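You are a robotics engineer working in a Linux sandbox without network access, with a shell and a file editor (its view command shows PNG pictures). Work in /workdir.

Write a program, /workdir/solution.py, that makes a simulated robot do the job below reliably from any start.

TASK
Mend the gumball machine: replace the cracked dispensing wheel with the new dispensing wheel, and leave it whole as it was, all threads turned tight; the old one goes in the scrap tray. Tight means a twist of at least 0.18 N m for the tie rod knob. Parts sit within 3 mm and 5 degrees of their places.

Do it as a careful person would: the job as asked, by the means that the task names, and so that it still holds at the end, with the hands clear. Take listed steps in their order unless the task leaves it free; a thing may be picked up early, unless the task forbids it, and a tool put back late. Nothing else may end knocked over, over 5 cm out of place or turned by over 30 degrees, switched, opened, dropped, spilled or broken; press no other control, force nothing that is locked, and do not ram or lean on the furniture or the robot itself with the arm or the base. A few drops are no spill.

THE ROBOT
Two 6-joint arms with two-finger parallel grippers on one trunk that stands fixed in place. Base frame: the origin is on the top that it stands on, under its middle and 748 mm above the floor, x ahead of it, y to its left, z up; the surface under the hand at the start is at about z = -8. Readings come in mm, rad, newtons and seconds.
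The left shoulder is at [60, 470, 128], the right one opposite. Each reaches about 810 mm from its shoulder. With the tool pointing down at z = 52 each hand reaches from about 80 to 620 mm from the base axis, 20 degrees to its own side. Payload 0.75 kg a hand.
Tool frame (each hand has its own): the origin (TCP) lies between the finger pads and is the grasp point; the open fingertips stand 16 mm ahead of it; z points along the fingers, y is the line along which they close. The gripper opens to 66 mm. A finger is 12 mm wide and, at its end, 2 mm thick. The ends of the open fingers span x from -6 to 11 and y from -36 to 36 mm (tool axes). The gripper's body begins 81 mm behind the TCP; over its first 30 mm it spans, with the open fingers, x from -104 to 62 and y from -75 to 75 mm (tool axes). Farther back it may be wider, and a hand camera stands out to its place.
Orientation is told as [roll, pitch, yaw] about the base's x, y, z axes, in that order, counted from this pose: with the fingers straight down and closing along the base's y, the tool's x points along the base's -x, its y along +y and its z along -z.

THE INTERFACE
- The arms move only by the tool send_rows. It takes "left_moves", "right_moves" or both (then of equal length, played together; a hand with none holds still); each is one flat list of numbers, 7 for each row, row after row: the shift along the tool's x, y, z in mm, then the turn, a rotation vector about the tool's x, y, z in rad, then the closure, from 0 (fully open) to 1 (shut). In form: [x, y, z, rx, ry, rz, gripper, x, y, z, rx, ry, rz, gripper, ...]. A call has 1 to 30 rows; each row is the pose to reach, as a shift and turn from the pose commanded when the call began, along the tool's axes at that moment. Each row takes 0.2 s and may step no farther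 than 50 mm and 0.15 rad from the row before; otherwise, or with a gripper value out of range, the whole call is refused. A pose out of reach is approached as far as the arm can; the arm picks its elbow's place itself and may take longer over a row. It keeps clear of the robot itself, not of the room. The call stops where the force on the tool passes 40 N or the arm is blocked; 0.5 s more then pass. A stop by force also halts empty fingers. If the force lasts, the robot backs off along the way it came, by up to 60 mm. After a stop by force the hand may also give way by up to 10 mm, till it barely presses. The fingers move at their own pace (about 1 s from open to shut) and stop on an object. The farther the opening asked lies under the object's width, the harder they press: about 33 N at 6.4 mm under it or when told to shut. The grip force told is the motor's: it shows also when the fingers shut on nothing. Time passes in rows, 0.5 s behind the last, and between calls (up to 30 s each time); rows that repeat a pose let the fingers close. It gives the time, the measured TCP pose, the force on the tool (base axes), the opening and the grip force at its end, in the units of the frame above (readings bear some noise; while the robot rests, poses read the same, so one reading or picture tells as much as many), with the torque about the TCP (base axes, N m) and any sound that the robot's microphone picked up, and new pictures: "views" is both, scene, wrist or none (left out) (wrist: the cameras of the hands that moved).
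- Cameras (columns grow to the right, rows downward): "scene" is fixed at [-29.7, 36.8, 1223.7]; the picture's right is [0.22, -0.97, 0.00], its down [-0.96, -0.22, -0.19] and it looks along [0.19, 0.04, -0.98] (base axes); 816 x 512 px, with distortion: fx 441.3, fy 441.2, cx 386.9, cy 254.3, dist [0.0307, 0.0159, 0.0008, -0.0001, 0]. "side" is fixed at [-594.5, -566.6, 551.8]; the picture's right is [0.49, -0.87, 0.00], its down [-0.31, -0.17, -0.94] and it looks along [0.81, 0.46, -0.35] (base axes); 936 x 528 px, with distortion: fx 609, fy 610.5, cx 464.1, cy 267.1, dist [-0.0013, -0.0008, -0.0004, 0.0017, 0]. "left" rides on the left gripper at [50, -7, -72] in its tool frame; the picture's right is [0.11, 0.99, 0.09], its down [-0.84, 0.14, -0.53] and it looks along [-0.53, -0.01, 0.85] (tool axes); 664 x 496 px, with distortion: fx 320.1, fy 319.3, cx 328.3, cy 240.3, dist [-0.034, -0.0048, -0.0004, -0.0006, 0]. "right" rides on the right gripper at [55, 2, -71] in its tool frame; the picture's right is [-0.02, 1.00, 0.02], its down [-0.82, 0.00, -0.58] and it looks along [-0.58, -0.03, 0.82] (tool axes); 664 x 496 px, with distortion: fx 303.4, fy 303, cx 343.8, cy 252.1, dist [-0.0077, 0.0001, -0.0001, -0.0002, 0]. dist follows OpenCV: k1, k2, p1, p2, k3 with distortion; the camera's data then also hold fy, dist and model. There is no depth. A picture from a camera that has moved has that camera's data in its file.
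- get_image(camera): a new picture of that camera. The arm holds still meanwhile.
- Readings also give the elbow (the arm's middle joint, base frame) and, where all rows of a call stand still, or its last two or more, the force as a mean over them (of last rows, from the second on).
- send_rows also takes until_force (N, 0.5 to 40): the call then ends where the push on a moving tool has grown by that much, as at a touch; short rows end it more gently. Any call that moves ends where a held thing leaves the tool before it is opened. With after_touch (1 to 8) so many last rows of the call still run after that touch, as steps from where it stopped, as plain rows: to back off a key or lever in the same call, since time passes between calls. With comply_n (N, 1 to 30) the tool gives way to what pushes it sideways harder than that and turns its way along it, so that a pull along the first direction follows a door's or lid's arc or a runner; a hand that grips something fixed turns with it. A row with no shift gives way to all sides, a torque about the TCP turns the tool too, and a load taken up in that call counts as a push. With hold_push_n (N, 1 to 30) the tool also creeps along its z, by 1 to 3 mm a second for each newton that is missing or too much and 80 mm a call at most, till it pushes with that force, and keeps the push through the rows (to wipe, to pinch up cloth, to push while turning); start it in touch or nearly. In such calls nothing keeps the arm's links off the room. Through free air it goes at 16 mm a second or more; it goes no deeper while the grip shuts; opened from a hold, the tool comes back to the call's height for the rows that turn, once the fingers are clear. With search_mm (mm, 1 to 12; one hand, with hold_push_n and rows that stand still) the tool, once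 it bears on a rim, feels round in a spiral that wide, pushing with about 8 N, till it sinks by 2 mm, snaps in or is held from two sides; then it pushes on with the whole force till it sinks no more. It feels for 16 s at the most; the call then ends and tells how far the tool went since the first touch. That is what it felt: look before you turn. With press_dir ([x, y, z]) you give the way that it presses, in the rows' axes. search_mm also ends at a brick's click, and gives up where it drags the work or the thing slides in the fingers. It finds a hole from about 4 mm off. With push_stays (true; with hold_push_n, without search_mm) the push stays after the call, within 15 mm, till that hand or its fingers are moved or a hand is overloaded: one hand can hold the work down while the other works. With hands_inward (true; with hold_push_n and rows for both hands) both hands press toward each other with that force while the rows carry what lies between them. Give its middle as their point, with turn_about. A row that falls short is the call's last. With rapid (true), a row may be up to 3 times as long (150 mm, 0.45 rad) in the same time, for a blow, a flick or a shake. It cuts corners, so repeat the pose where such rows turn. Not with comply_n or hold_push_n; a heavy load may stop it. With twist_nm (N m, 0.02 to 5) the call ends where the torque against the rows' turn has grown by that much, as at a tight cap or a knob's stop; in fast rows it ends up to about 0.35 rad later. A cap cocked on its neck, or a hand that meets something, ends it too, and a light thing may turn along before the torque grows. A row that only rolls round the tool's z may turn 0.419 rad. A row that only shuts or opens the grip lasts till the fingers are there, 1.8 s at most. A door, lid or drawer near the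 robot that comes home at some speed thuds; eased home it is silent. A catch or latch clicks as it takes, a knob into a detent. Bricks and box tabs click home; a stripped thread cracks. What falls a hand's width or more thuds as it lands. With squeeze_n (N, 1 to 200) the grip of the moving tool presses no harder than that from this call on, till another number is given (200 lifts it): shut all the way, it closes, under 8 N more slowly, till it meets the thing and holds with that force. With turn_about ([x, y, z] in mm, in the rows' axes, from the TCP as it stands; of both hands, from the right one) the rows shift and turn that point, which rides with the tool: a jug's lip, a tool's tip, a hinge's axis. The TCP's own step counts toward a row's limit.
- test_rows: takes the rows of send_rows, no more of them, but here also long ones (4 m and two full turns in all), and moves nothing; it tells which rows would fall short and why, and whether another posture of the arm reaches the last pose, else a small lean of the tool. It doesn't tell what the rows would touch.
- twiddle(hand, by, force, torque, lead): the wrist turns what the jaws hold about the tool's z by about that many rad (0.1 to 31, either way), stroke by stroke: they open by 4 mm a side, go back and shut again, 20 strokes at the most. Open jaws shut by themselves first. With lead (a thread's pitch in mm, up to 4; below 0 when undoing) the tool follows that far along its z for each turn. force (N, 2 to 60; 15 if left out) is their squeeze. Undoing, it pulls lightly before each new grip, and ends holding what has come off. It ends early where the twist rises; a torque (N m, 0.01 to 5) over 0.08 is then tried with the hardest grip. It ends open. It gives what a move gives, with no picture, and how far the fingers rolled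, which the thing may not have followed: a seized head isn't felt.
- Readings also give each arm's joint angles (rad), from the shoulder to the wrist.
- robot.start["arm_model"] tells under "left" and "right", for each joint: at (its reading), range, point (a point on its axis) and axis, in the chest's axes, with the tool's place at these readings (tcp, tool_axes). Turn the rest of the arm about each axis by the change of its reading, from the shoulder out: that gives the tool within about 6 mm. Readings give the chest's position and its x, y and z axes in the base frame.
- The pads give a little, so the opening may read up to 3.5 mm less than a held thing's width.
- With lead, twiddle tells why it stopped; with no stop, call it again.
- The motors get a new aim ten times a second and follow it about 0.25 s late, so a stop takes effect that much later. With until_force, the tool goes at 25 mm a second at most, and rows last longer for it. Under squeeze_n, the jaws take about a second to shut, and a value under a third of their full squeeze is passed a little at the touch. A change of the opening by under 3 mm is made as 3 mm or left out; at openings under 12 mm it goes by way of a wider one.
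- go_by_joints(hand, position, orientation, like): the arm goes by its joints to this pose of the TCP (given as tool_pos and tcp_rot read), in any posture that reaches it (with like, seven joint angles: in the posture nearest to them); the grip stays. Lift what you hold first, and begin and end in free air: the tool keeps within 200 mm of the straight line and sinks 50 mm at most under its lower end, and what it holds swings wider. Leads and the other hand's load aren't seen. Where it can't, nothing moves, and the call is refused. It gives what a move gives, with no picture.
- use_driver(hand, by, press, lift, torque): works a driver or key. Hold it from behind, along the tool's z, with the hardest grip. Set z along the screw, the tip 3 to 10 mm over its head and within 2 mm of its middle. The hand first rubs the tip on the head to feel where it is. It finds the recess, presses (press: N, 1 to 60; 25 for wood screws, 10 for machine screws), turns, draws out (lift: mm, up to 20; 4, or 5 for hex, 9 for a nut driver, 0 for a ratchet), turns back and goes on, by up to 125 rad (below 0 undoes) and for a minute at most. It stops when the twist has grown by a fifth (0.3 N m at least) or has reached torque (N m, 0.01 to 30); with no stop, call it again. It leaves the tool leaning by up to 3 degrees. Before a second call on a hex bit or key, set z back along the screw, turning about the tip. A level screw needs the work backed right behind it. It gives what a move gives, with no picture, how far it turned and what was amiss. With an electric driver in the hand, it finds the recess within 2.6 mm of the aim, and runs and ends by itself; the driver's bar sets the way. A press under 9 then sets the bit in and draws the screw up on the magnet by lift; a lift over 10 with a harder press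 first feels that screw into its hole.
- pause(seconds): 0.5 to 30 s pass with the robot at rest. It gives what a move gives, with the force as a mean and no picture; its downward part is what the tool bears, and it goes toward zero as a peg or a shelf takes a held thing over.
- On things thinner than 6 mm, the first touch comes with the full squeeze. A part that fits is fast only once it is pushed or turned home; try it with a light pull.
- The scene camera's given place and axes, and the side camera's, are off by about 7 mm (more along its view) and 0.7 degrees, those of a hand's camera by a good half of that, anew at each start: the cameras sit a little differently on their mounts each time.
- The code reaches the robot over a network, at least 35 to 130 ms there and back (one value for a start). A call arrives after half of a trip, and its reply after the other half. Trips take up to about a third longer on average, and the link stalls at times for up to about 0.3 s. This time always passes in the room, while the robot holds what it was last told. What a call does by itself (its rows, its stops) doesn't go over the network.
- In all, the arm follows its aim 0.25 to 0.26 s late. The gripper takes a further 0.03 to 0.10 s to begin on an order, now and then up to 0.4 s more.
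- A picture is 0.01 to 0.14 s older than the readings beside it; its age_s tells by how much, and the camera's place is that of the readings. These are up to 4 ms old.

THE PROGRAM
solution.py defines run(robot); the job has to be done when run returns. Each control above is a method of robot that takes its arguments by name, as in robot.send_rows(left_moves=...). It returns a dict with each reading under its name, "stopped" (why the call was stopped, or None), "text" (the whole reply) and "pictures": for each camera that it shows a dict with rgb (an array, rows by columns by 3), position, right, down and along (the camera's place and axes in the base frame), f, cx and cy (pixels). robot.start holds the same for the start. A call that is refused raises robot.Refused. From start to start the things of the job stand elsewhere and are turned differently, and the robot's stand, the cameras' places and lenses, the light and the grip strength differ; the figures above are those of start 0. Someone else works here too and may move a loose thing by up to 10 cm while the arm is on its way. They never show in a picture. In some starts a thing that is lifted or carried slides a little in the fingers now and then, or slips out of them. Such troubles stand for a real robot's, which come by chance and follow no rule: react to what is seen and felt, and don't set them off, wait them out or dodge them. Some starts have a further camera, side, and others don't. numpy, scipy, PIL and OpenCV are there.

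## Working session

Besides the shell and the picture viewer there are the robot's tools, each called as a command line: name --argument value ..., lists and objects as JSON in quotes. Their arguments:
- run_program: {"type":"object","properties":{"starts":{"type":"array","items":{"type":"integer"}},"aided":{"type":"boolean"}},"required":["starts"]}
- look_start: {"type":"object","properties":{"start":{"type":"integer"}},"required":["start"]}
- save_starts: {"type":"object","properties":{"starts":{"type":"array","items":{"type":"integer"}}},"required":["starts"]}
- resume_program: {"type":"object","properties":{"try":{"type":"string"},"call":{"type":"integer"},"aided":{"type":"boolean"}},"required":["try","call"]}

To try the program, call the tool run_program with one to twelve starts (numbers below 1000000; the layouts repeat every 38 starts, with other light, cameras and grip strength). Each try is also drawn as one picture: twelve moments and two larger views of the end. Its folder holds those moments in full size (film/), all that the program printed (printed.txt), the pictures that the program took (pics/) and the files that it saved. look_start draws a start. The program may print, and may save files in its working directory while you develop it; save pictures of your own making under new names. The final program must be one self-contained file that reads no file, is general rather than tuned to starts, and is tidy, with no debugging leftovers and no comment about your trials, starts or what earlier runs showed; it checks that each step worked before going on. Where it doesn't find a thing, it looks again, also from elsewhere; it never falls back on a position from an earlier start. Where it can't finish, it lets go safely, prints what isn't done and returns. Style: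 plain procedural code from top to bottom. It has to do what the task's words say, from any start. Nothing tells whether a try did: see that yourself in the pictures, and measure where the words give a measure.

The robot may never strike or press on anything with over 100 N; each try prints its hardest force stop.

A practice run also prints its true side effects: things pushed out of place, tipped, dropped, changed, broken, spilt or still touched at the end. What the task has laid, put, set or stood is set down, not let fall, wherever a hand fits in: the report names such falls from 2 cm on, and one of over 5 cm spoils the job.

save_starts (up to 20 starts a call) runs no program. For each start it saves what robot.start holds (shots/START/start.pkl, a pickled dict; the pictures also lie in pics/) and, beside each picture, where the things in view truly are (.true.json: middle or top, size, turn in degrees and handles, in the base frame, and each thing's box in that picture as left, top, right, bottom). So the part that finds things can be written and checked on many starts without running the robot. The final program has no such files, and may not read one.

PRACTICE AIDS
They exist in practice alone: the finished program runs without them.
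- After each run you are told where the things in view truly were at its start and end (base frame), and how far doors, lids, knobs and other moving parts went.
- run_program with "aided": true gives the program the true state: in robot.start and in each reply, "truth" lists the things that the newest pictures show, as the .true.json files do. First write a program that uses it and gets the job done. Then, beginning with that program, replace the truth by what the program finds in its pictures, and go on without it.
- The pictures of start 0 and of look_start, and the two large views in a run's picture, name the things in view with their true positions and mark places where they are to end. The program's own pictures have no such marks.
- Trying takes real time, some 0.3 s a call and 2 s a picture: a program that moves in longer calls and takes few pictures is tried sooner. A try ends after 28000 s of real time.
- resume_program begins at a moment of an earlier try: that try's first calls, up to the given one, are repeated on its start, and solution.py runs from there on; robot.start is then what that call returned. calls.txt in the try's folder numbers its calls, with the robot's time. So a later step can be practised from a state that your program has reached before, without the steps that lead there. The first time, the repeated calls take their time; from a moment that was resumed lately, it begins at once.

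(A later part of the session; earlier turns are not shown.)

```bash
cd /workdir && cat dev/a_geo.py dev/b_shapes.py
```

```text
"""Mend the gumball machine: swap its cracked dispensing wheel for the new one and screw it together again.

The hands' cameras find every thing by fitting its outline to the pictures' edges. The machine itself serves
as the pattern from which the errors of the joints and of the cameras are learnt. mend() lists the stages.
"""
import contextlib
import itertools

import cv2
import numpy as np
from scipy.spatial.transform import Rotation

HANDS = ("left", "right")
UP = np.array([0.0, 0.0, 1.0])
DOWNWARD = np.diag([-1.0, 1.0, -1.0])

# The robot, its newest readings, what the hands hold and which parts are stacked on the machine.
STATE = {}
# What is believed at present. Per hand: six joint offsets, then its camera's shift and turn.
# Per thing: its foot point (the rod's top), tilts about x and y, yaw, scale, and stretch along its x and z.
KNOWN = {}


class Stuck(Exception):
    """The job cannot go on."""


class Slipped(Exception):
    """The held part has left the fingers."""


# ---------------------------------------------------------------- geometry

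def turn(vector):
    return cv2.Rodrigues(np.array(vector, float))[0]


def turn_vector(matrix):
    return Rotation.from_matrix(matrix).as_rotvec()


def frame(place, axes=np.eye(3)):
    pose = np.eye(4)
    pose[:3, :3], pose[:3, 3] = axes, place
    return pose


def shifted(pose, shift):
    return frame(pose[:3, 3] + shift, pose[:3, :3])


def level(heading):
    return np.array([np.cos(heading), np.sin(heading), 0.0])


def apply(pose, points):
    return np.asarray(points) @ pose[:3, :3].T + pose[:3, 3]


def unpack(six):
    return frame(six[:3], turn([six[3], six[4], 0]) @ turn(six[5] * UP))


def pack(pose):
    axis = np.cross(UP, pose[:3, 2])
    tilt = axis * np.arctan2(np.linalg.norm(axis), pose[2, 2]) / max(np.linalg.norm(axis), 1e-9)
    rest = turn(-tilt) @ pose[:3, :3]
    return np.r_[pose[:3, 3], tilt[:2], np.arctan2(rest[1, 0], rest[0, 0])]


def wrap(angle, period=2 * np.pi):
    return (angle + period / 2) % period - period / 2


def forward(hand, joints, jacobian=False):
    """The tool's pose at six joint angles."""
    arm = STATE["arm"][hand]
    axes, shift, lines = np.eye(3), np.zeros(3), []
    for angle, point, axis in zip(joints - arm["at"], arm["point"], arm["axis"]):
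        lines.append((axes @ axis, axes @ point + shift))
        step = turn(axis * angle)
        shift = shift + axes @ (point - step @ point)
        axes = axes @ step
    pose = frame(shift, axes) @ arm["tool"]
    if not jacobian:
        return pose
    axis, point = np.array(lines).transpose(1, 0, 2)
    return pose, np.c_[np.cross(axis, pose[:3, 3] - point), 300 * axis].T


def inverse(hand, pose, joints):
    """Joint angles near the given ones for a tool pose, and by how much they miss it."""
    joints = np.array(joints, float)
    for _ in range(60):
        now, jacobian = forward(hand, joints, True)
        miss = np.r_[pose[:3, 3] - now[:3, 3], 300 * turn_vector(pose[:3, :3] @ now[:3, :3].T)]
        if np.abs(miss).max() < 0.01:
            break
        step = np.linalg.solve(jacobian.T @ jacobian + 4 * np.eye(6), jacobian.T @ miss)
        joints += step * min(1, 0.3 / np.abs(step).max())
    return joints, np.abs(miss).max()


def read_pose(hand):
    reading = STATE["reading"]
    axes = Rotation.from_euler("xyz", reading[hand + "_tcp_rot"]).as_matrix() @ DOWNWARD
    return frame(reading[hand + "_tool_pos"], axes)


def note(reading):
    """Keep a reply's readings, with joint angles refined from the finer pose readings."""
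    STATE["reading"], STATE["joints"] = reading, {}
    for hand in HANDS:
        joints = np.delete(reading[hand + "_joint angles"], 2) * STATE["arm"][hand]["sense"]
        STATE["joints"][hand] = inverse(hand, read_pose(hand), joints)[0]
    return reading


def tool(hand, moment=STATE):
    """Where the tool truly is, by the present calibration."""
    return forward(hand, moment["joints"][hand] + KNOWN[hand][:6])


def pose_of(name, moment=STATE):
    """Where a thing is, now or at the moment of a view; a held part rides with its hand."""
    pose = unpack(KNOWN[name])
    if name in moment["held"]:
        hand, undo_grasp = moment["held"][name]
        pose = tool(hand, moment) @ undo_grasp @ pose
    return pose


def load_arms(start):
    """Read the arms' models, counting the joints of the mirrored arm the same way round as the other's."""
    chest = frame(start["chest position"])
    STATE["arm"] = {}
    for hand in HANDS:
        model = start["arm_model"][hand]
        arm = {key: np.delete(model[key], 2, axis=0) for key in ("at", "range", "point", "axis")}
        arm["point"] = apply(chest, arm["point"])
        arm["sense"] = np.where([1, 0, 0, 1, 0, 1], np.sign(arm["axis"][0, 2]), 1)
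        arm["at"] *= arm["sense"]
        arm["axis"] *= (arm["sense"] / np.linalg.norm(arm["axis"], axis=1))[:, None]
        axes = Rotation.from_matrix(np.transpose(model["tool_axes"])).as_matrix()
        arm["tool"] = chest @ frame(model["tcp"], axes)
        STATE["arm"][hand] = arm
        KNOWN[hand] = np.zeros(12)
    note(start)


# ---------------------------------------------------------------- the things' shapes

def ring(radius, height, centre=(0, 0), sides=48):
    angles = np.arange(sides) * 2 * np.pi / sides
    return np.c_[centre[0] + radius * np.cos(angles), centre[1] + radius * np.sin(angles), np.full(sides, height)]


def lathe(*profile):
    """Stacked circles, each given as (radius, height)."""
    return np.concatenate([ring(*step) for step in profile])


def slab(*profile):
    """Stacked rounded rectangles, each given as (half length, half width, corner radius, height)."""
    quarter = ring(1, 0, sides=16)[:5]
    return np.concatenate([(quarter * corner + [long - corner, wide - corner, height]) * [sx, sy, 1]
                           for long, wide, corner, height in profile for sx in (1, -1) for sy in (1, -1)])


def band(radius, low, high):
    lower, upper = ring(radius, low), ring(radius, high)
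    return [(np.array([lower[i], lower[i - 1], upper[i], upper[i - 1]]), 1) for i in range(len(lower))]


def finger_shape(gap, margin=0.0):
    """The fingers in the tool frame: their sharp front parts, then rough rear parts."""
    front = np.array([[9.18, 0, 15.74], [9.18, 1.61, 15.74], [-0.63, 0, 15.79], [-23.84, 6.29, -50],
                      [17.3, 19.51, -25], [17.3, 0, -25]]) + [0, gap / 2 - 0.56, 0]
    rear = front[[4, 3, 3, 4, 3]] + [[0.3, 0, 1], [0, -0.3, 1], [-5, -2, -35], [14, 70, -10], [0, 90, -25]]
    if margin:
        front = np.concatenate([front + margin * np.array(way) for way in ([1, 1, 1], [1, -1, 1], [-1, -1, 1])])
    return [(piece * [1, side, 1], mark) for piece, mark in ((front, 1), (rear, -1)) for side in (1, -1)]


# A shape lists convex pieces from back to front, in mm at scale 1, each with a mark. Edges show where
# the marks differ; the ground has the mark 0, and a piece with -1 only hides what is behind it.
BODY = [(slab((72.5, 72.5, 33, 0), (73.2, 73.2, 33, 12.7), (61.8, 61.8, 18.6, 17)), 1),
        (slab((61.8, 61.8, 18.6, 17), (59.9, 59.9, 26.7, 92)), 1),
        (lathe((60.3, 92), (60.3, 106.7), (57.4, 112.2)), 1)]
BULB = lathe((50, 0), (51.5, 22), (63, 43), (65, 61), (61, 81), (50, 96), (36, 103))
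COVERED_BODY = BODY + [(lathe((58.5, 112), (58.5, 120)), -1), (BULB + 109 * UP, -1)]
LID = [(lathe((34.7, 0), (34.7, 8)), 1), (lathe((35.35, 8), (35.35, 11.6), (34.1, 13)), 1),
       (lathe((19.1, 13), (19.1, 26), (17.4, 27.8)), 1)]
ROD_LENGTH = 154
SHAFT = [(lathe((1, -ROD_LENGTH), (3.1, 4 - ROD_LENGTH), (3.1, -20)), 1)]
KNOB = [(lathe((10, -21), (10, -16.5)), -1), (lathe((15.5, -16.5), (15.5, -0.6), (15.1, 0)), 2), (ring(15.1, 0), 3)]
WHEEL = [(lathe((41.4, 0), (41.4, 11.5)), 0), (ring(41.4, 11.5), 2),
         *[(ring(11.2, 11.5, centre[1::-1], 24), 1) for centre in ring(27.4, 0, sides=3)],
         (lathe((15.5, 11.5), (15.5, 30)), -1), (ring(13, 30), 2), (ring(8.26, 29.9), 1)]
SHAPES = {
    "whole machine": COVERED_BODY + [(lathe((38, 208), (39.5, 218), (39.5, 236), (23, 250)), 0),
                                     (lathe((31.5, 210.5), (31.5, 216)), 1), (lathe((32.6, 216), (32.6, 220)), -1),
                                     *[(points + 219.7 * UP, 1) for points, _ in LID],
                                     (lathe((16.5, 247), (16.5, 270)), -1)],
    "machine": COVERED_BODY,
    "open machine": BODY + [(ring(57.1, 114.2), 0), (ring(51, 113.7), 1),
                            (lathe((45, 100), (45, 112), (20, 132)), -1)],
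    "old wheel": WHEEL,
    "new wheel": WHEEL,
    "globe": [(BULB, 0)] + band(31.35, 101.7, 107.35),
    "lid": LID,
    "seated lid": [(lathe((32.5, -11), (32.5, 0)), -1)] + LID,
    "rod": SHAFT + KNOB,
    "shaft": SHAFT + [(lathe((17, -22), (17, 0)), -1)],
    "seated rod": KNOB,
    "stand": [(slab((26.9, 26.9, 0.5, 0), (26.9, 26.9, 0.5, 53.3)), 1), (slab((26.9, 26.9, 0.5, 53.3)), 2),
              (slab((3.9, 3.9, 0.1, 53.3)), 0)],
    "tray": [(slab((72, 58, 8, 0), (74, 60, 8, 35)), 1)],
}


def shape_of(name, view):
    name = view.get("detail", name)
    if name == "fingers":
        return finger_shape(view["gap"])
    if name == "machine" and "globe" not in view["stack"]:
        return SHAPES["open machine"]
    return SHAPES["seated " + name if name in ("lid", "rod") and name in view["stack"] else name]
```

```bash
cd /workdir && cat dev/e_find.py dev/g_fall.py
```

```text
# ---------------------------------------------------------------- finding things

CELL = 4.0
GRID = np.stack(np.meshgrid(np.arange(-200, 640, CELL), np.arange(-600, 600, CELL)), -1)
# Per thing: the height and radius at which it shows from above, the turn after which it looks the same,
# and how freely a fit may change its pose.
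LOOKS = {"whole machine": (50, 70, np.pi / 2, [40, 40, 15, 0.06, 0.06, 0.5, 0.05]),
         "machine": (50, 70, np.pi / 2, [20, 20, 1, 0, 0, 0.3]),
         "old wheel": (12, 42, 2 * np.pi / 3, [20, 20, 1.5, 0, 0, 0.5]),
         "new wheel": (12, 42, 2 * np.pi / 3, [20, 20, 1.5, 0, 0, 0.5]),
         "globe": (104, 36, 0.1, [20, 20, 1.5]),
         "lid": (12, 36, 0.1, [20, 20, 1.5]),
         "stand": (35, 32, np.pi / 2, [20, 20, 0.5, 0, 0, 0.5]),
         "tray": (25, 70, np.pi, [20, 20, 0.5, 0, 0, 0.5, 0.08, 0.08, 0.1])}
# How far a hand's joint offsets and its camera's shift and turn are expected to be off.
ARM_SPREAD = [0.02, 0.01, 0.01, 0.04, 0.03, 0.05, 3.5, 3, 3.5, 0.004, 0.004, 0.004]


def plan_view(view, height):
    """The picture as seen from above on the grid at a height, black where it shows nothing."""
    points = apply(np.linalg.inv(camera_pose(view)), np.dstack([GRID, np.full(GRID.shape[:2], height)]))
    return sample(cv2.blur(view["rgb"], (3, 3)), project(view, points), border=cv2.BORDER_CONSTANT)


def unlike_table(plan):
    """From 0 to 1, how much warmer than the blue table top each cell is, and which cells are bright enough to tell."""
    blue = plan[..., 2] - plan[..., 0]
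    table = np.median(plan[blue >= np.percentile(blue[plan.sum(2) > 0], 80)], axis=0)
    warmer = (warmth(plan) - warmth(table))[..., 0] / max(-warmth(table)[0], 0.2)
    return np.clip(2 * warmer - 0.6, 0, 1), plan.max(2) > 0.5 * table.max()


def candidates(name, view):
    """The likeliest places for a thing: islands of its size that stand out from the table."""
    height, radius = np.array(LOOKS[name][:2]) * KNOWN[name][6]
    plan = plan_view(view, KNOWN[name][2] + height)
    marked = redness(plan)[..., 0] if tone_of(name) is redness else np.multiply(*unlike_table(plan))
    steps = np.arange(-25, 26) * CELL
    distance = np.hypot(*np.meshgrid(steps, steps))
    inner, outer = distance < radius, (distance > radius + 6) & (distance < radius + 28)
    score = cv2.filter2D(marked, -1, inner / inner.sum() - outer / outer.sum())
    score[np.linalg.norm(GRID - shoulder(view["hand"])[:2], axis=2) > 660] = 0
    for twin in ("old wheel", "new wheel"):
        if name.endswith("wheel") and twin != name and twin in KNOWN:
            score[np.linalg.norm(GRID - KNOWN[twin][:2], axis=2) < 55] = 0
    for _ in range(4):
        place = GRID[np.unravel_index(score.argmax(), score.shape)]
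        if score.max() > 0.03:
            yield place
        score[np.linalg.norm(GRID - place, axis=2) < 1.3 * radius] = 0


def recognize(name, view, places=None):
    """Try a thing at likely places in a picture, turned every way. Returns the best sight or None."""
    known, (period, spread) = KNOWN[name], LOOKS[name][2:]
    guesses = [np.r_[place, known[2], 0, 0, known[5] + wrap(extra, period), known[6:]]
               for place in places or candidates(name, view) for extra in np.arange(0, period, 0.4)]
    return try_guesses(name, view, guesses, spread, 0.6)


def sweep(hands):
    """Bring the hands' cameras over more and more of the table, at last the remaining hand's too."""
    stops = [(1.3, 175), (1.75, 100), (0.85, 100), (1.75, 290), (1.3, 290), (0.85, 290), (0.4, 290)]
    for group in (hands, set(HANDS) - set(hands)):
        for (bearing, radius), hand in itertools.product(stops, group):
            overlook(hand, -np.sign(shoulder(hand)[1]) * bearing, radius)
            yield hand


def look_down_at(hand, place, short):
    """The view of a place from high above, with the hand so many mm short of it."""
    bearing, distance = polar(hand, place)
    overlook(hand, bearing, np.clip(distance - short, 100, 380))
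    return shoot(hand)


def search(name, hands):
    """Sweep the table till a thing shows; an empty hand makes sure by an aimed look."""
    guess = KNOWN.pop(name)
    for hand in sweep(hands):
        KNOWN[name] = guess
        sights = [recognize(name, shoot(hand))]
        if sights[0] and not held_by(hand):
            view = look_down_at(hand, KNOWN[name], 260 if "machine" in name else 120)
            sights.append(locate(name, [view], LOOKS[name][3], 20))
        if all(sights) and np.mean([sight["agreement"] for sight in sights]) > 0.72:
            return sights[-1]
        del KNOWN[name]
    raise Stuck("the %s is nowhere to be seen" % name)


def search_table(name, hands, scale):
    yaw = KNOWN[name][5] if name in KNOWN else 0.0
    KNOWN[name] = np.array([0, 0, STATE["table"], 0, 0, yaw, scale, 1, 1])
    return search(name, hands)


def look_at(hand, target, distance, twist=0.0, lean=0.0, spin=0.0):
    """Picture a target just above the fingertips, about as asked. Returns a list of that view, or an empty one."""
    for farther, flatter in ((1, 0), (1.15, 0), (1, 0.2), (0.87, 0), (1.3, 0), (1.3, 0.2), (1, -0.25), (1.5, 0)):
        axes = hand_axes(polar(hand, target)[0] + twist, lean + flatter, spin)
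        pose = frame(target - axes @ apply(STATE["mount"][hand], farther * distance * np.array([0, -0.2, 0.98])), axes)
        if ease(hand, pose) > 0 and clearance(apply(pose, GRIPPER)) > 30:
            STATE["grip"][hand] = 0.0
            travel(hand, pose)
            return [shoot(hand)]
    return []


def fit_fingers(hand, prior):
    """Learn a camera's place from the dark fingers, taking the brighter of two backgrounds everywhere."""
    set_gap(hand, 66)
    first = shoot(hand)
    overlook(hand, -np.sign(shoulder(hand)[1]) * 1.3)
    view, fits = shoot(hand), []
    view["rgb"] = np.maximum(view["rgb"], first["rgb"])
    for depth in (0, -6, 6):
        KNOWN[hand] = depth * np.eye(12)[8]
        sight = fit([(view, "fingers")], {hand: prior}, 30, (30, 20, 10, 5, 3))[0]
        fits.append((agreement(sight), sight, KNOWN[hand]))
    _, sight, KNOWN[hand] = max(fits, key=lambda entry: entry[0])
    return sight


def calibrate():
    """Find the machine, and use it and the fingers as patterns to learn the joints' and cameras' errors."""
    name = "whole machine"
    priors = {hand: (np.zeros(12), ARM_SPREAD) for hand in HANDS}
    priors[name] = (np.array([0, 0, 0, 0, 0, 0, 0.93, 1, 1]), [1000, 1000, 10, 0, 0, 10, 0.06])
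    KNOWN[name], sights = priors[name][0].copy(), []

    def learn(sight):
        sights.append(sight)
        KNOWN[name][3:5] = 0
        for tolerance in (200, 3):
            adjust(sights, priors, tolerance)

    sights += [fit_fingers(hand, priors[hand]) for hand in HANDS]
    for hand in HANDS:
        learn(search(name, [hand]))
    for hand in HANDS:
        KNOWN["machine"], seen = KNOWN[name].copy(), 0
        stack_up(["old wheel", "globe", "lid", "rod"])
        middle = apply(scaled_pose(name), 125 * UP)
        for angles in ((0, 0.3, 0), (0.5, 0.35, 0.6), (0.6, 0.75, 0), (0, 0.85, 0), (-0.6, 0.6, 0), (-0.5, 0.35, -0.6)):
            for view in look_at(hand, middle, 260, *np.multiply(angles, [-1, 1, -1] if hand == "right" else 1)):
                sight = locate(name, [view], [15, 15, 10, 0.03, 0.03, 0.05, 0.02], 28)
                if sight:
                    learn(sight)
                    seen += 1
        rest(hand)
        if seen < 2:
            raise Stuck("the %s hand cannot see the machine well enough" % hand)
    fit([(sight["view"], sight["name"]) for sight in sights], priors, 0, (4, 3))
    KNOWN["machine"], STATE["table"] = KNOWN[name].copy(), KNOWN[name][2]
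    stack_up(STATE["stack"])


def sight_machine(hand):
    """Look at the machine from near by with the working hand, and learn how the resting one errs from afar."""
    rest(other(hand))
    watched = watch_machine(other(hand))
    before, covered = KNOWN["machine"].copy(), "globe" in STATE["stack"]
    for twist in (0, 0.3, -0.3):
        views = look_at(hand, apply(scaled_pose("machine"), 85 * UP), 190 + 70 * covered, twist, 0.3 + 0.3 * covered)
        if views and locate("machine", views, LOOKS["machine"][3], 20):
            error = (KNOWN["machine"] - before)[:2]
            if watched and np.linalg.norm(error) < 8:
                STATE["squint"][other(hand)] += error
            return carry_stack(before)
    raise Stuck("the machine cannot be made out")


def watch_machine(hand, doubt=0.0):
    """Follow the machine with a resting hand's camera, unless it has shifted by less than the doubt."""
    before, view = KNOWN["machine"].copy(), shoot(hand)
    sight = locate("machine", [view], [20, 20, 0, 0, 0, 0.3], least=0.6) or recognize("machine", view)
    KNOWN["machine"][:2] += STATE["squint"][hand]
    if not sight or np.linalg.norm(KNOWN["machine"][:2] - before[:2]) < doubt:
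        KNOWN["machine"] = before
    carry_stack(before)
    return sight


def carry_stack(before):
    """Move the beliefs about the stacked parts along with the one about the machine."""
    change = pose_of("machine") @ np.linalg.inv(unpack(before))
    for name in STATE["stack"]:
        KNOWN[name][:6] = pack(change @ unpack(KNOWN[name]))


def sight_tray(hand):
    """Look closely at the tray; if it has gone, search for it."""
    views = look_at(hand, KNOWN["tray"][:3] + 25 * UP, 260)
    if not (views and locate("tray", views, LOOKS["tray"][3], 28, 0.6)):
        search_table("tray", [hand], KNOWN["tray"][6])


def find_free_spot(hand, name, suits=None):
    """A bare and roomy piece of table, near the machine and off the edge, where the hand can set a part down."""
    size = BULK[name][0][0] * KNOWN["machine"][6]
    radius, spots = size + 35, []
    for place in GRID[::5, ::5].reshape(-1, 2):
        spot = np.r_[place, STATE["table"]]
        room = clearance(spot[None] - 200 * UP) - radius if 270 < polar(hand, spot)[1] < 480 else 0
        if room > 0:
            brink = max(3 * size - spot[0], 0)
            spots.append((np.linalg.norm(spot - KNOWN["machine"][:3]) - 4 * min(room, 50) + 2 * brink, spot))
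    bare, looked = np.zeros(GRID.shape[:2], bool), []
    for _, spot in sorted(spots, key=lambda entry: entry[0]):
        bearing = polar(hand, spot)[0]
        pose = grasp_pose(name, frame(spot), bearing)
        if min(ease(hand, pose), ease(hand, way_off(pose)[1])) < 12 or (suits and not suits(hand, spot)):
            continue
        if all(abs(bearing - done) > 0.15 for done in looked):
            overlook(hand, bearing, 260)
            warm, bright = unlike_table(plan_view(shoot(hand), STATE["table"]))
            bare |= bright & (warm < 0.5)
            looked.append(bearing)
        if bare[np.linalg.norm(GRID - spot[:2], axis=2) < radius].mean() > 0.985:
            return spot
    raise Stuck("there is no free spot for the %s" % name)


# ---------------------------------------------------------------- a globe that has fallen

# A posture of the globe is the place of its middle, the tilt of its axis and the heading of its neck.
MIDDLE = 60.5
BANDS = np.array([ring(50.3, 12, sides=28), ring(31.5, 104.5, sides=28)]) - MIDDLE * UP
# The middle's height and the tilt with which the globe rests on its foot, on its side either way, and on its neck.
RESTS = [(60.5, 0), (61, 1.3), (55.8, 2.06), (60.5, 3.14)]


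def red_lines(view):
    """From 0 to 1, how much redder than its surroundings each pixel is."""
    red, green, blue = cv2.split(cv2.GaussianBlur(view["rgb"], (0, 0), 0.8))
    tone = np.clip(128 + 300 * (2 * red - green - blue) / (2 * red + green + blue + 100), 0, 255)
    return np.clip((tone - cv2.medianBlur(tone.astype(np.uint8), 25) - 2.5) / 6, 0, 1)


def band_match(view, lines, postures):
    """Per posture, the share of the globe's bands that lies on lines with nothing beside them."""
    axes = Rotation.from_euler("yz", postures[:, 3:]).as_matrix()
    points = postures[:, None, :3] + KNOWN["machine"][6] * BANDS.reshape(-1, 3) @ axes.transpose(0, 2, 1)
    points = apply(np.linalg.inv(camera_pose(view)), points).reshape(-1, *BANDS.shape[1:]).astype(np.float32)
    pixels = project(view, points)
    across = (np.roll(pixels, 1, 1) - np.roll(pixels, -1, 1))[..., ::-1] * [1, -1]
    length = np.linalg.norm(across, axis=2) + 1e-6
    across *= (11 * view["lens"][0, 0] / points[..., 2] / length)[..., None]
    on, *beside = (sample(lines, pixels + side * across, border=cv2.BORDER_CONSTANT) for side in (0, 1, -1))
    shares = np.average(on - np.maximum(*beside), 1, length).clip(0).reshape(-1, 2)
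    return 0.35 * shares.max(1) + 0.65 * shares.min(1)


def fit_bands(view, postures):
    """The best match of the globe's bands with thin red lines near the given postures, and its posture."""
    sharp = red_lines(view)
    ways = np.array(list(itertools.product((0, -1, 1), repeat=5))) * [1, 1, 0.3, 0.005, 0.025]
    for step in (4, 4, 3, 2, 1.5, 1, 0.5):
        lines = np.minimum(cv2.GaussianBlur(sharp, (0, 0), 0.7 + 0.4 * step) * 1.2, 1)
        scores = [band_match(view, lines, postures[i:i + 2000]) for i in range(0, len(postures), 2000)]
        best = postures[np.argsort(-np.concatenate(scores))[:int(15 * step)], None]
        batches = best + step * ways * np.where([0, 0, 0, 1, 1], np.sin(best[..., 3:4]), 1)
        postures = np.array([batch[band_match(view, lines, batch).argmax()] for batch in batches])
    return band_match(view, lines, postures)[0], postures[0]


def spot_globe(view):
    """Try the globe in every resting posture at all free places that look pale and cool, as glass does."""
    plan = cv2.blur(plan_view(view, STATE["table"] + MIDDLE), (9, 9))[::2, ::2]
    glassy = (warmth(plan)[..., 0] < 0.25) & unlike_table(plan)[1]
    places = np.insert(GRID[::2, ::2][glassy], 2, STATE["table"], axis=1)
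    near = np.linalg.norm(places - shoulder(view["hand"]), axis=1) < 670
    places = np.pad(places[near & (clearance(places, 1) > 25)], ((0, 0), (0, 2)))
    postures = [places + [0, 0, height * KNOWN["machine"][6], tilt, yaw]
                for height, tilt in RESTS for yaw in (ANY_YAW if 0 < tilt < 3 else [0])]
    return fit_bands(view, np.concatenate(postures)) if len(places) else (0.0, None)


def find_globe(hand):
    """Sweep the table for the globe and return its posture. A poorer match will do as more of the table is seen."""
    best = 0.0, None
    for count, looker in enumerate(sweep([hand])):
        first = spot_globe(shoot(looker))
        if first[0] > 0.35:
            best = max(best, first, spot_globe(look_down_at(looker, first[1], 80)), key=lambda found: found[0])
        if best[0] > 0.51 - 0.005 * count:
            return best[1]
    raise Stuck("the globe is nowhere to be seen")


def globe_pose(posture):
    axes = Rotation.from_euler("yz", posture[3:]).as_matrix()
    return frame(posture[:3] - MIDDLE * KNOWN["machine"][6] * axes[:, 2], axes)


def globe_holds():
    """Ways to hold a fallen globe, each as the tool's pose in its frame, the width and the rest that it leads to.

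    By the first, across its neck, it can be stood on its foot. By a steeper one, or by the wall of its foot,
    it can only be laid down where the first is easier."""
    scale = KNOWN["machine"][6]
    for height, lean, resting in ((112, 1.3, RESTS[0]), (114, 1.6, RESTS[2])):
        axes = hand_axes(0, lean, np.pi)
        yield frame(height * scale * UP - axes @ [4, 0, 7], axes), 62 * scale, resting
    for side, slant, spin in itertools.product((1, -1), (0.75, 0.5, 0.2), (0, np.pi)):
        axes = hand_axes(0, np.pi - slant, spin)
        yield frame([0, side * 48.5 * scale, 8] - axes @ [4, 0, 10], axes), 3, RESTS[2]


def way_in(pose):
    """A far pose above and a near pose behind a hold on the fallen globe, and the hold itself."""
    near = pose @ frame(-40 * UP)
    return shifted(near, max(STATE["table"] + 160 - near[2, 3], 15) * UP), near, pose


def hold_ease(hand, pose):
    """The ease of a hold and of the way to it, less a toll for reaching far ahead, where a wall may stand."""
    ahead = apply(pose, GRIPPER)[:, 0].max()
    return min(ease(hand, near) for near in way_in(pose)[::2]) - max(ahead - 480, 0) / 5


def resting_poses(spot, height, tilt):
    return [globe_pose(np.r_[spot + height * KNOWN["machine"][6] * UP, tilt, yaw]) for yaw in ANY_YAW]


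def is_roomy(hand, spot):
    """Whether the hand could take the lying globe by its neck at a spot, and stand it up there."""
    first = next(globe_holds())[0]
    return all(any(hold_ease(hand, pose @ first) > 15 for pose in resting_poses(spot, *resting))
               for resting in RESTS[::2])


def choose_hold(hand, posture, spot):
    """The best hold on the fallen globe: its pose, width, the globe's heading to go by, and where it is let go."""
    choices, first = [], next(globe_holds())[0]
    for hold, width, (height, tilt) in globe_holds():
        here, yaw = max((hold_ease(hand, globe_pose(np.r_[posture[:4], yaw]) @ hold), yaw)
                        for yaw in (ANY_YAW if posture[3] > 3 else posture[4:]))
        if here > -20 and (width < 10 or posture[3] < 2.4):
            goals = resting_poses(spot, height, tilt)
            there = [min(hold_ease(hand, goal @ hold), hold_ease(hand, goal @ first)) for goal in goals]
            merit = min(here, max(there))
            merit += (merit > -8) * (width + 100 * (tilt == 0))
            choices.append((merit, hold, width, yaw, goals[np.argmax(there)] @ hold))
    if not choices:
        raise Stuck("the fallen globe is out of reach")
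    return max(choices, key=lambda choice: choice[0])[1:]


def shift_globe(hand, posture):
    """Pick the fallen globe up and set it down at a free spot, on its foot if the hold allows it."""
    spot = find_free_spot(hand, "globe", is_roomy)
    hold, width, posture[4], goal = choose_hold(hand, posture, spot)
    travel(hand, way_in(globe_pose(posture) @ hold)[0])
    for stage, gap in ((1, 66), (2, min(width + 22, 66))):
        score, posture = fit_bands(shoot(hand), posture[None])
        if score < 0.2:
            return
        set_gap(hand, gap)
        settle(hand, way_in(globe_pose(posture) @ hold)[stage], 1.5, 8.0)
    STATE["width"] = set_gap(hand, 0)
    if abs(STATE["width"] - width) < 4:
        KNOWN["globe"] = np.r_[pack(globe_pose(posture)), KNOWN["machine"][6:]]
        STATE["held"]["globe"] = hand, np.linalg.inv(tool(hand))
        overlook(hand, polar(hand, spot)[0], 260)
        travel(hand, shifted(goal, 40 * UP))
        lower(hand, shifted(goal, 12 * UP), [])
        let_go_of("globe")
    set_gap(hand, width + 22)
    move(hand, *way_in(tool(hand))[1::-1], step=10)


def stand_globe_up(hand):
    """Find the globe on the table, however it lies, and bring it onto its foot."""
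    known = KNOWN.pop("globe")
    for _ in range(6):
        posture = find_globe(hand)
        if posture[3] < 0.1:
            KNOWN["globe"] = np.r_[posture[:2], STATE["table"], 0, 0, known[5:]]
            return
        hand = nearer_hand(posture)
        rest(other(hand))
        with contextlib.suppress(Slipped):
            shift_globe(hand, posture)
        KNOWN.pop("globe", None)
    raise Stuck("the fallen globe cannot be stood up")
```

```bash
cd /workdir && cat dev/c_see.py dev/d_move.py
```

```text
# ---------------------------------------------------------------- fitting shapes to pictures

def redness(rgb):
    red, green = rgb[..., :1], rgb[..., 1:2]
    return np.clip((red - green) / (red + green + 15) / 0.35, 0, 1)


def warmth(rgb):
    red, blue = rgb[..., :1], rgb[..., 2:]
    return (red - blue) / (red + blue + 15) / 0.25


def darkness(rgb):
    return -rgb.sum(-1, keepdims=True) / 800


def contrast(rgb):
    """A tone of three channels, whose edges count whichever way they go."""
    return np.log(rgb + 10)


def tone_of(name):
    if name.endswith("machine") or name in ("lid", "globe"):
        return redness
    return {"fingers": darkness, "tray": warmth}.get(name, contrast)


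def make_view(hand, picture):
    """A hand camera's undistorted picture with the state that belongs to it."""
    lens = np.array([[picture["f"], 0, picture["cx"]],
                     [0, picture.get("fy", picture["f"]), picture["cy"]], [0, 0, 1]])
    rgb = np.ascontiguousarray(picture["rgb"], np.float32)
    maps = cv2.initUndistortRectifyMap(lens, np.array(picture.get("dist", np.zeros(5)), float), None, lens,
                                       rgb.shape[1::-1], cv2.CV_32FC1)
    axes = Rotation.from_matrix(np.transpose([picture["right"], picture["down"], picture["along"]])).as_matrix()
    STATE["mount"].setdefault(hand, np.linalg.inv(read_pose(hand)) @ frame(picture["position"], axes))
    return {"hand": hand, "lens": lens, "rgb": cv2.remap(rgb, *maps, cv2.INTER_LINEAR, None, cv2.BORDER_REPLICATE),
            "gap": STATE["reading"][hand + "_finger_gap"], "joints": STATE["joints"],
            "held": dict(STATE["held"]), "stack": list(STATE["stack"]), "slopes": {}}


def shoot(hand):
    return make_view(hand, STATE["robot"].get_image(camera=hand)["pictures"][hand])


def camera_pose(view):
    fix, mount = KNOWN[view["hand"]], STATE["mount"][view["hand"]]
    return tool(view["hand"], view) @ frame(mount[:3, 3] + fix[6:9], turn(fix[9:]) @ mount[:3, :3])


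def scaled_pose(name, moment=STATE):
    scale, long, tall = KNOWN[name][6:]
    return pose_of(name, moment) @ np.diag([scale * long, scale, scale * tall, 1])


def to_camera(view, name):
    """From the coordinates of a thing's shape to the camera's."""
    pose = tool(view["hand"], view) if name == "fingers" else scaled_pose(name, view)
    return np.linalg.inv(camera_pose(view)) @ pose


def project(view, points):
    flat = points[..., :2] / np.maximum(points[..., 2:], 3.0)
    return flat * view["lens"].diagonal()[:2] + view["lens"][:2, 2]


def sample(image, pixels, how=cv2.INTER_LINEAR, border=cv2.BORDER_REPLICATE):
    return cv2.remap(image, pixels.astype(np.float32), None, how, borderMode=border)


def outline(view, name, spacing):
    """The points of a thing's visible edges, and the picture directions in which the mark falls there."""
    height, width = view["rgb"].shape[:2]
    pieces, pose = shape_of(name, view), to_camera(view, name)
    layers = [(apply(pose, points), mark) for points, mark in pieces]
    above = view["stack"][view["stack"].index(name):] if name in view["stack"] else []
    for cover in {*above, *view["held"], "fingers"} - {name}:
        shape, pose = finger_shape(view["gap"], 1.5) if cover == "fingers" else SHAPES[cover], to_camera(view, cover)
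        layers += [(apply(pose, points), -1) for points, _ in shape]
    owner, hulls = np.zeros((height, width), np.uint8), []
    for index, (points, _) in enumerate(layers):
        pixels = np.clip(project(view, points), -4000, 4000)
        hull = cv2.convexHull(pixels.astype(np.float32), returnPoints=False)[:, 0]
        cv2.fillConvexPoly(owner, np.round(pixels[hull] * 8).astype(np.int32), index + 1, shift=3)
        hulls.append((pixels, hull))
    marks = np.array([0] + [mark for _, mark in layers])
    spots, normals = [], []
    for index, ((points, mark), (pixels, hull)) in enumerate(zip(pieces, hulls)):
        after = np.roll(hull, -1)
        side = pixels[after] - pixels[hull]
        length = np.linalg.norm(side, axis=1) + 1e-6
        along = np.arange(0, 0.999 * length.sum(), spacing)
        k = np.searchsorted(np.cumsum(length), along)
        share = (1 - (np.cumsum(length)[k] - along) / length[k])[:, None]
        at = pixels[hull[k]] + share * side[k]
        out = side[k, ::-1] * [1, -1] / length[k, None]
        inside, outside, beyond = sample(owner, at + np.multiply.outer([-1.2, 1.8, 3.5], out), cv2.INTER_NEAREST)
        keep = (inside == index + 1) & (marks[outside] == marks[beyond]) & (marks[outside] != mark)
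        keep &= (np.minimum(marks[outside], mark) >= 0) & (at > 8).all(1) & (at < [width - 9, height - 9]).all(1)
        depth = np.maximum(layers[index][0][:, 2:], 3.0)
        share = share * depth[hull[k]] / (share * depth[hull[k]] + (1 - share) * depth[after[k]])
        spots.append((points[hull[k]] * (1 - share) + points[after[k]] * share)[keep])
        normals.append((out * np.sign(mark - marks[outside])[:, None])[keep])
    return np.concatenate(spots), np.concatenate(normals)


def best_shift(view, tone, pixels, normals, span):
    """The shift in the picture that lays an outline best on the edges."""
    step = max(1.0, span / 14)
    if (tone, span) not in view["slopes"]:
        smooth = np.atleast_3d(cv2.GaussianBlur(tone(view["rgb"]), (0, 0), step))
        slopes = np.stack(np.gradient(smooth, axis=(1, 0)), -1) * np.float32(step)
        steepest = (slopes ** 2).sum(3).argmax(2)
        slope = np.take_along_axis(slopes, steepest[..., None, None], 2)[:, :, 0]
        view["slopes"] = {(tone, span): slope / (np.linalg.norm(slope, axis=2, keepdims=True) + 0.05)}
    steps = np.arange(-span, span + 0.1, step)
    shifts = np.stack(np.meshgrid(steps, steps), -1).reshape(-1, 2)
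    falls = -(sample(view["slopes"][tone, span], pixels + shifts[:, None]) * normals).sum(2)
    score = (np.abs(falls) if tone is contrast else falls).mean(1)
    return shifts[np.argmax(score * (1 - 0.1 * (shifts ** 2).sum(1) / span ** 2))]


def find_edges(view, tone, pixels, normals, reach):
    """Along each normal, where the tone falls most steeply, and whether that is a real edge."""
    steps = np.arange(-reach - 3, reach + 3.1, 0.5)
    line = pixels[:, None] + steps[:, None] * normals[:, None]
    across = (normals[:, ::-1] * [1, -1])[:, None]
    rgb = np.mean([sample(view["rgb"], line + k * across) for k in (-1.3, 0, 1.3)], axis=0)
    tones = tone(rgb)
    fall = (tones[:, :-6] - tones[:, 6:])[:, 3:-3]
    fall = np.linalg.norm(fall, axis=2) if tone is contrast else fall[..., 0]
    best = np.argmax(fall * (1 - 0.4 * (steps[6:-6] / reach) ** 2), axis=1)
    rows, near = np.arange(len(best))[:, None], best[:, None] + np.arange(2, 11)
    change = rgb[rows, near - 1] - rgb[rows, near + 1]
    weight = np.maximum((change * change.sum(1, keepdims=True)).sum(2), 0) ** 2 + 1e-9
    offset = (weight * steps[near]).sum(1) / weight.sum(1)
    return pixels + offset[:, None] * normals, fall[rows[:, 0], best] > 0.1


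def match(view, name, reach, span=0):
    """A sight: points of a thing's outline, paired with the edges that the picture shows near them."""
    spots, normals = outline(view, name, 2.0 if name == "rod" else 4.0)
    pairs = np.zeros((0, 7))
    if len(spots):
        pixels = project(view, apply(to_camera(view, name), spots))
        if span:
            pixels += best_shift(view, tone_of(name), pixels, normals, span)
        edges, good = find_edges(view, tone_of(name), pixels, normals, reach)
        pairs = np.c_[spots, normals, edges][good]
    return {"view": view, "name": name, "pairs": pairs, "count": len(spots)}


def misfit(sight):
    view, pairs = sight["view"], sight["pairs"]
    pixels = project(view, apply(to_camera(view, sight["name"]), pairs[:, :3]))
    return ((pixels - pairs[:, 5:]) * pairs[:, 3:5]).sum(1)


def agreement(sight):
    """The share of the expected outline that lies on edges."""
    return np.sum(np.abs(misfit(sight)) < 1.4) / max(sight["count"], 30)


def adjust(sights, priors, tolerance):
    """Robust least squares on the beliefs named in priors, each given as (mean, spread)."""
    free = [(key, i) for key, (_, spread) in priors.items() for i in np.flatnonzero(spread)]
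    mean, spread = (np.array([priors[key][k][i] for key, i in free], float) for k in (0, 1))
    for _ in range(3):
        normal = np.eye(len(free))
        pull = (np.array([KNOWN[key][i] for key, i in free]) - mean) / spread
        for sight in sights:
            view, name, error = sight["view"], sight["name"], misfit(sight)
            slopes = np.zeros((len(error), len(free) + 3))
            for column, (key, i) in enumerate(free):
                if key in (name, view["hand"]):
                    KNOWN[key][i] += 1e-3 * spread[column]
                    slopes[:, column] = (misfit(sight) - error) * 1e3
                    KNOWN[key][i] -= 1e-3 * spread[column]
            if name != "fingers":
                # The joints' play shifts each picture's camera a little on its own.
                points, normals = apply(to_camera(view, name), sight["pairs"][:, :3]), sight["pairs"][:, 3:5]
                for k, nudge in enumerate(0.5 * np.eye(3)):
                    slopes[:, k - 3] = ((project(view, points + nudge) - project(view, points)) * normals).sum(1)
            weight = 1 / (1 + (error / tolerance) ** 2) ** 2 / np.clip(tolerance, 1.5, 3) ** 2
            full, side = slopes.T @ (slopes * weight[:, None]), slopes.T @ (error * weight)
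            play = full[:-3, -3:] @ np.linalg.inv(full[-3:, -3:] + np.eye(3))
            normal += full[:-3, :-3] - play @ full[-3:, :-3]
            pull += side[:-3] - play @ side[-3:]
        for (key, i), step in zip(free, np.linalg.solve(normal, -pull) * spread):
            KNOWN[key][i] += step


def fit(targets, priors, span=0, reaches=(10, 6, 3, 3)):
    """Fit beliefs to (view, thing) targets from coarse to fine; returns the last sights."""
    for reach in reaches:
        sights = [match(view, name, reach, span) for view, name in targets]
        if span:
            adjust(sights, priors, 2 * span)
        adjust(sights, priors, reach / 2.5)
        span = 0
    return sights


def locate(name, views, spread, span=14, least=0.5, reaches=(8, 5, 3, 3)):
    """Refine a thing's pose near where it is believed. Returns the best sight, or None if it is not there."""
    before = KNOWN[name].copy()
    sight = max(fit([(view, name) for view in views], {name: (before, spread)}, span, reaches), key=agreement)
    sight["agreement"], sight["pose"] = agreement(sight), KNOWN[name].copy()
    if sight["agreement"] >= least:
        return sight
    KNOWN[name] = before
    return None


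def try_guesses(name, view, guesses, spread, least):
    """Fit a thing from several guessed poses and keep the best fit. Returns its sight or None."""
    before, sights = KNOWN[name], []
    for guess in guesses:
        KNOWN[name] = guess.copy()
        sight = locate(name, [view], spread, 20, least, (12, 8, 5, 3, 3))
        if sight and abs(sight["pose"][5] - guess[5]) < 0.5 and np.abs(sight["pose"][6:] / guess[6:] - 1).max() < 0.25:
            sights.append(sight)
    best = max(sights, key=lambda sight: sight["agreement"] - 0.02 * abs(sight["pose"][5] - before[5]), default=None)
    KNOWN[name] = best["pose"].copy() if best else before
    return best


# ---------------------------------------------------------------- moving the arms

# Points on the gripper's body, its two cameras and the wrist, then the fingertips, in the tool frame.
GRIPPER = np.array([[x, side * y, z] for side in np.linspace(-1, 1, 5) for x, y, z in (
    (-104, 25, -81), (-65, 25, -81), (-25, 75, -81), (0, 75, -81), (30, 75, -81), (0, 55, -45), (68, 20, -58),
    (40, 40, -130), (40, 40, -180), (30, 40, -230))] + [[10, 35, 16], [10, -35, 16]], float)
# Upright cylinders (x, y, radius, top) round the robot's own mast and the arms' bases.
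FIXTURES = [(0, 0, 56, 75), (0, 0, 40, 135), (-20, 0, 36, 230), (-55, 0, 36, 330), (-90, 0, 36, 430),
            (60, 470, 100, 170), (60, -470, 100, 170)]
# Upright cylinders (radius, top) round each thing at scale 1.
BULK = {"machine": [(90, 100), (62, 132)], "globe": [(64, 90), (48, 104), (32, 121)], "lid": [(36, 28)],
        "rod": [(24, 0)], "old wheel": [(42, 32)], "new wheel": [(42, 32)], "stand": [(38, 54)], "tray": [(85, 36)]}


def other(hand):
    return HANDS[1 - HANDS.index(hand)]


def held_by(hand):
    return [name for name, (holder, _) in STATE["held"].items() if holder == hand]


def shoulder(hand):
    return STATE["arm"][hand]["point"][1]


def polar(hand, place):
    """Bearing and level distance of a place from the shoulder."""
    x, y = place[:2] - shoulder(hand)[:2]
    return np.arctan2(y, x), np.hypot(x, y)


def nearer_hand(place):
    return min(HANDS, key=lambda hand: polar(hand, place)[1])


def hand_axes(heading, lean, spin=0.0):
    """The tool pointing down, then leaning toward a heading; its camera looks that way from behind."""
    return turn(heading * UP) @ turn([0, -lean, 0]) @ DOWNWARD @ turn(spin * UP)


def rolled_over(pose):
    """Whether a leaning hand is rolled half round, with its camera on top."""
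    return pose[2, 0] > 0.5


def spin_of(hand, pose):
    return -np.sign(shoulder(hand)[1]) * np.pi * rolled_over(pose)


def heading_of(pose):
    x, y = pose[:2, 2] if rolled_over(pose) else -pose[:2, 0]
    return np.arctan2(y, x)


def clearance(points, axis=None):
    """How far the points, or with axis 1 each, stay from the robot's fixtures and the known things not held."""
    posts = np.array(FIXTURES + [(*KNOWN[name][:2], radius * KNOWN[name][6], KNOWN[name][2] + top * KNOWN[name][6])
                                 for name in BULK if name in KNOWN and name not in STATE["held"]
                                 for radius, top in BULK[name]])
    aside = np.linalg.norm(points[:, None, :2] - posts[:, :2], axis=2) - posts[:, 2]
    return np.maximum(aside, points[:, 2:] - posts[:, 3]).min(axis)


def ease(hand, pose):
    """Roughly by how many mm a pose keeps off the arm's limits and off obstacles, less a toll for twisting."""
    bearing = polar(hand, pose[:3, 3])[0]
    twist = wrap(heading_of(pose) - bearing)
    wrist = pose[:3, 3] - 200 * pose[:3, 2] - shoulder(hand)
    room = min(30, 595 - np.linalg.norm(wrist), (np.hypot(*wrist[:2]) - 30) / 2,
               clearance(apply(pose, GRIPPER[GRIPPER[:, 2] < 0])))
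    if abs(twist) > 1.9 or room < -30:
        return -100.0
    joints, miss = inverse(hand, pose, [bearing, 0, 1.6, 0, 1.2, spin_of(hand, pose) - twist])
    limits = STATE["arm"][hand]["range"]
    angle = min((joints - limits[:, 0]).min(), (limits[:, 1] - joints).min(), joints[4] - 0.05, 1.8 - abs(joints[3]))
    return min(room, 120 * (angle - 0.05)) - 8 * abs(twist) - 10 * miss


def send(hand, rows, **options):
    """Send rows of shifts and turns with the present grip; notices when a held part is gone."""
    moves = [float(value) for row in rows for value in (*row, STATE["grip"][hand])]
    reply = note(STATE["robot"].send_rows(**{hand + "_moves": moves}, **options))
    for name, (holder, _) in list(STATE["held"].items()):
        if reply[holder + "_finger_gap"] < STATE["width"] - 6:
            let_go_of(name)
            raise Slipped(name)
    return reply


def let_go_of(name):
    KNOWN[name][:6] = pack(pose_of(name))
    del STATE["held"][name]


def set_gap(hand, gap):
    STATE["grip"][hand] = max(0.0, 1 - gap / 66)
    return send(hand, np.zeros((1, 6)))[hand + "_finger_gap"]


def roll(hand, angle, advance=0.0, step=0.4, **options):
    count = int(abs(angle) / step) + 1
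    return send(hand, np.outer(np.arange(1, count + 1) / count, [0, 0, advance, 0, 0, angle]), **options)


def plan(hand, poses, step):
    """The joint angles on straight lines from pose to pose, or None if the arm cannot follow them."""
    path, start, joints = [], tool(hand), STATE["joints"][hand] + KNOWN[hand][:6]
    least, most = STATE["arm"][hand]["range"].T
    least, most = np.minimum(least + 0.03, STATE["joints"][hand]), np.maximum(most - 0.03, STATE["joints"][hand])
    for pose in poses:
        shift, swing = pose[:3, 3] - start[:3, 3], turn_vector(pose[:3, :3] @ start[:3, :3].T)
        count = int(max(np.linalg.norm(shift) / step, np.linalg.norm(swing) / 0.1)) + 1
        for share in np.arange(1, count + 1) / count:
            between = frame(start[:3, 3] + share * shift, turn(share * swing) @ start[:3, :3])
            joints, miss = inverse(hand, between, joints)
            path.append(joints - KNOWN[hand][:6])
            if miss > 5 or (path[-1] < least).any() or (path[-1] > most).any():
                return None
        start = pose
    return path


def as_row(change):
    return [*change[:3, 3], *turn_vector(change[:3, :3])]


def move(hand, *poses, step=36.0):
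    """Go from pose to pose and tell whether nothing stopped it. Each joint is led by its friction's dead band."""
    path = plan(hand, poses, step)
    if not path:
        raise Stuck("a place is out of the %s arm's reach" % hand)
    dead_band = np.array([4.5, np.clip(polar(hand, poses[-1][:3, 3])[1] / 55, 3, 9), 8.5, 2.3, 2.5, 5]) / 1000
    for first in range(0, len(path), 30):
        at, lead, rows = STATE["joints"][hand], STATE["lead"][hand], []
        undo = np.linalg.inv(forward(hand, at + lead))
        for joints in path[first:first + 30]:
            moving = np.abs(joints - at) > 0.0012
            lead, at = np.where(moving, np.sign(joints - at) * dead_band, lead), np.where(moving, joints, at)
            rows.append(as_row(undo @ forward(hand, at + lead)))
        STATE["lead"][hand] = np.zeros(6)
        if send(hand, rows)["stopped"]:
            return False
        STATE["lead"][hand] = at + lead - STATE["joints"][hand]
        if np.linalg.norm((read_pose(hand) - forward(hand, at))[:3, 3]) > 20:
            relax(hand)
            return False
        STATE["lead"][hand] = np.clip(STATE["lead"][hand], -dead_band, dead_band)
    return True


def relax(hand, rise=0.0):
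    """Take back the joints' lead and a downward push, so that the arm strains no way."""
    at, lead = STATE["joints"][hand], STATE["lead"][hand]
    if rise or lead.any():
        STATE["lead"][hand] = np.zeros(6)
        row = np.array(as_row(np.linalg.inv(forward(hand, at + lead)) @ shifted(forward(hand, at), rise * UP)))
        count = int(np.linalg.norm(row * np.repeat([1, 300], 3)) / 36) + 1
        send(hand, np.outer(np.arange(1, count + 1) / count, row))


def settle(hand, pose, within=0.8, step=8.0, point=np.zeros(3)):
    """Repeat a move till a point that rides with the tool has truly arrived; if the hand bears, stay above."""
    owed, stops = 0.0, 0
    for tries in range(6):
        miss = apply(tool(hand), point) - apply(pose, point)
        if stops > 1 or (np.hypot(*miss[:2]) < within and abs(miss[2]) < 2.2):
            return
        owed = owed + miss[2] if tries and miss[2] > 0 else 0.0
        if owed > 4 and STATE["reading"][hand + "_ft_force"][2] > 8:
            relax(hand, owed)
            pose, owed = shifted(pose, (miss[2] + 1.5) * UP), 0.0
        stops += not move(hand, pose, step=step)


def arc(hand, start, goal, height, inward, ramp):
    """Poses on a swing round the shoulder: up to a height over a ramp's length, and drawn inward halfway."""
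    (bearing, radius), (last_bearing, last_radius) = polar(hand, start[:3, 3]), polar(hand, goal[:3, 3])
    swing = last_bearing - bearing + wrap(heading_of(goal) - last_bearing) - wrap(heading_of(start) - bearing)
    spin = spin_of(hand, goal) - spin_of(hand, start)
    nod = turn_vector((turn(swing * UP) @ start[:3, :3]).T @ goal[:3, :3] @ turn(-spin * UP))
    length = np.linalg.norm(goal[:2, 3] - start[:2, 3]) + 30 * (abs(swing) + abs(spin))
    poses = []
    for share in np.linspace(0, 1, int(length / 30) + 2):
        out = radius + share * (last_radius - radius) - inward * np.sin(share * np.pi)
        place = shoulder(hand) + out * level(bearing + share * (last_bearing - bearing))
        place[2] = start[2, 3] + share * (goal[2, 3] - start[2, 3])
        place[2] += max(height - place[2], 0) * (min(min(share, 1 - share) * length / ramp, 1) if ramp else 1)
        axes = turn(share * swing * UP) @ start[:3, :3] @ turn(share * nod) @ turn(share * spin * UP)
        poses.append(frame(place, axes))
    return poses


def travel(hand, goal):
    """Go up as far as needed, across, and down to a pose, with the hand and its load clear of everything."""
    start = tool(hand)
    points = np.concatenate([GRIPPER] + [apply(np.linalg.inv(start) @ scaled_pose(name), SHAPES[name][0][0][::4])
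                                         for name in held_by(hand)])
    low, high = sorted([start[2, 3], goal[2, 3]])
    routes = []
    for height in [*np.arange(low, high, 40), high, *np.arange(high + 20, max(high + 50, 300), 20)]:
        for inward, ramp in ((0, 0), (60, 0), (0, 100)):
            poses = arc(hand, start, goal, height, inward, ramp)
            room = clearance(np.concatenate([apply(pose, points) for pose in poses]))
            stretch = max(np.linalg.norm(apply(pose, -200 * UP) - shoulder(hand)) for pose in poses)
            routes.append((min(room, 25, 2 * (600 - stretch)) - 0.03 * (height + inward + ramp), room, poses))
    for _, room, poses in sorted(routes, key=lambda route: -route[0]):
        if room > 0 and plan(hand, poses + [goal], 36):
            if move(hand, *poses, goal):
                return
            break
    raise Stuck("the %s arm finds no free way" % hand)


def overlook(hand, bearing, radius=175.0):
    """Look over the table from high above, tilting back for the nearest part; an empty hand opens to see more."""
    place = shoulder(hand) * [1, 1, 0] + max(radius, 175) * level(bearing) + 330 * UP
    pose = frame(place, hand_axes(bearing, 0.12 - max(175 - radius, 0) / 330))
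    if np.linalg.norm(apply(tool(hand), 200 * UP) - apply(pose, 200 * UP)) > 15:
        STATE["grip"][hand] = float(bool(held_by(hand)))
        travel(hand, pose)


def rest(hand):
    overlook(hand, polar(hand, KNOWN.get("machine", tool(hand)[:3, 3]))[0])


def lower(hand, goal, mouths, push=9):
    """Step down to a pose, slowly at the heights where a part may catch, till something bears it.

    Returns how far above the pose that was. Inside an opening the hand lets itself be guided sideways."""
    small = 1.2 + polar(hand, goal[:3, 3])[1] / 150
    height, free, owed = tool(hand)[2, 3] - goal[2, 3], [2.0], 0.0
    while height > -15 and owed < 6 * small:
        room = min(height - mouth - 5 for mouth in (*mouths, 0) if height > mouth - 8 or mouth == 0)
        step = small if owed > small else np.clip(room, small, 30)
        went = move(hand, shifted(goal, (height - step) * UP), step=4.0)
        off, force = (tool(hand) - goal)[:3, 3], STATE["reading"][hand + "_ft_force"][2]
        short, height = step - (height - off[2]), off[2]
        stalled, load = short > step / 2, force - min(free[-3:])
        owed = owed * stalled + max(short, 0)
        if not went or load > push + 3 or (stalled and load > (4 if height < 2.5 else push)):
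            break
        if not stalled:
            free.append(max(force, 0))
        if height < max(mouths, default=0) - 5:
            goal = shifted(goal, off * [0.4, 0.4, 0])
    relax(hand, min(owed, 30) * went)
    return height
```

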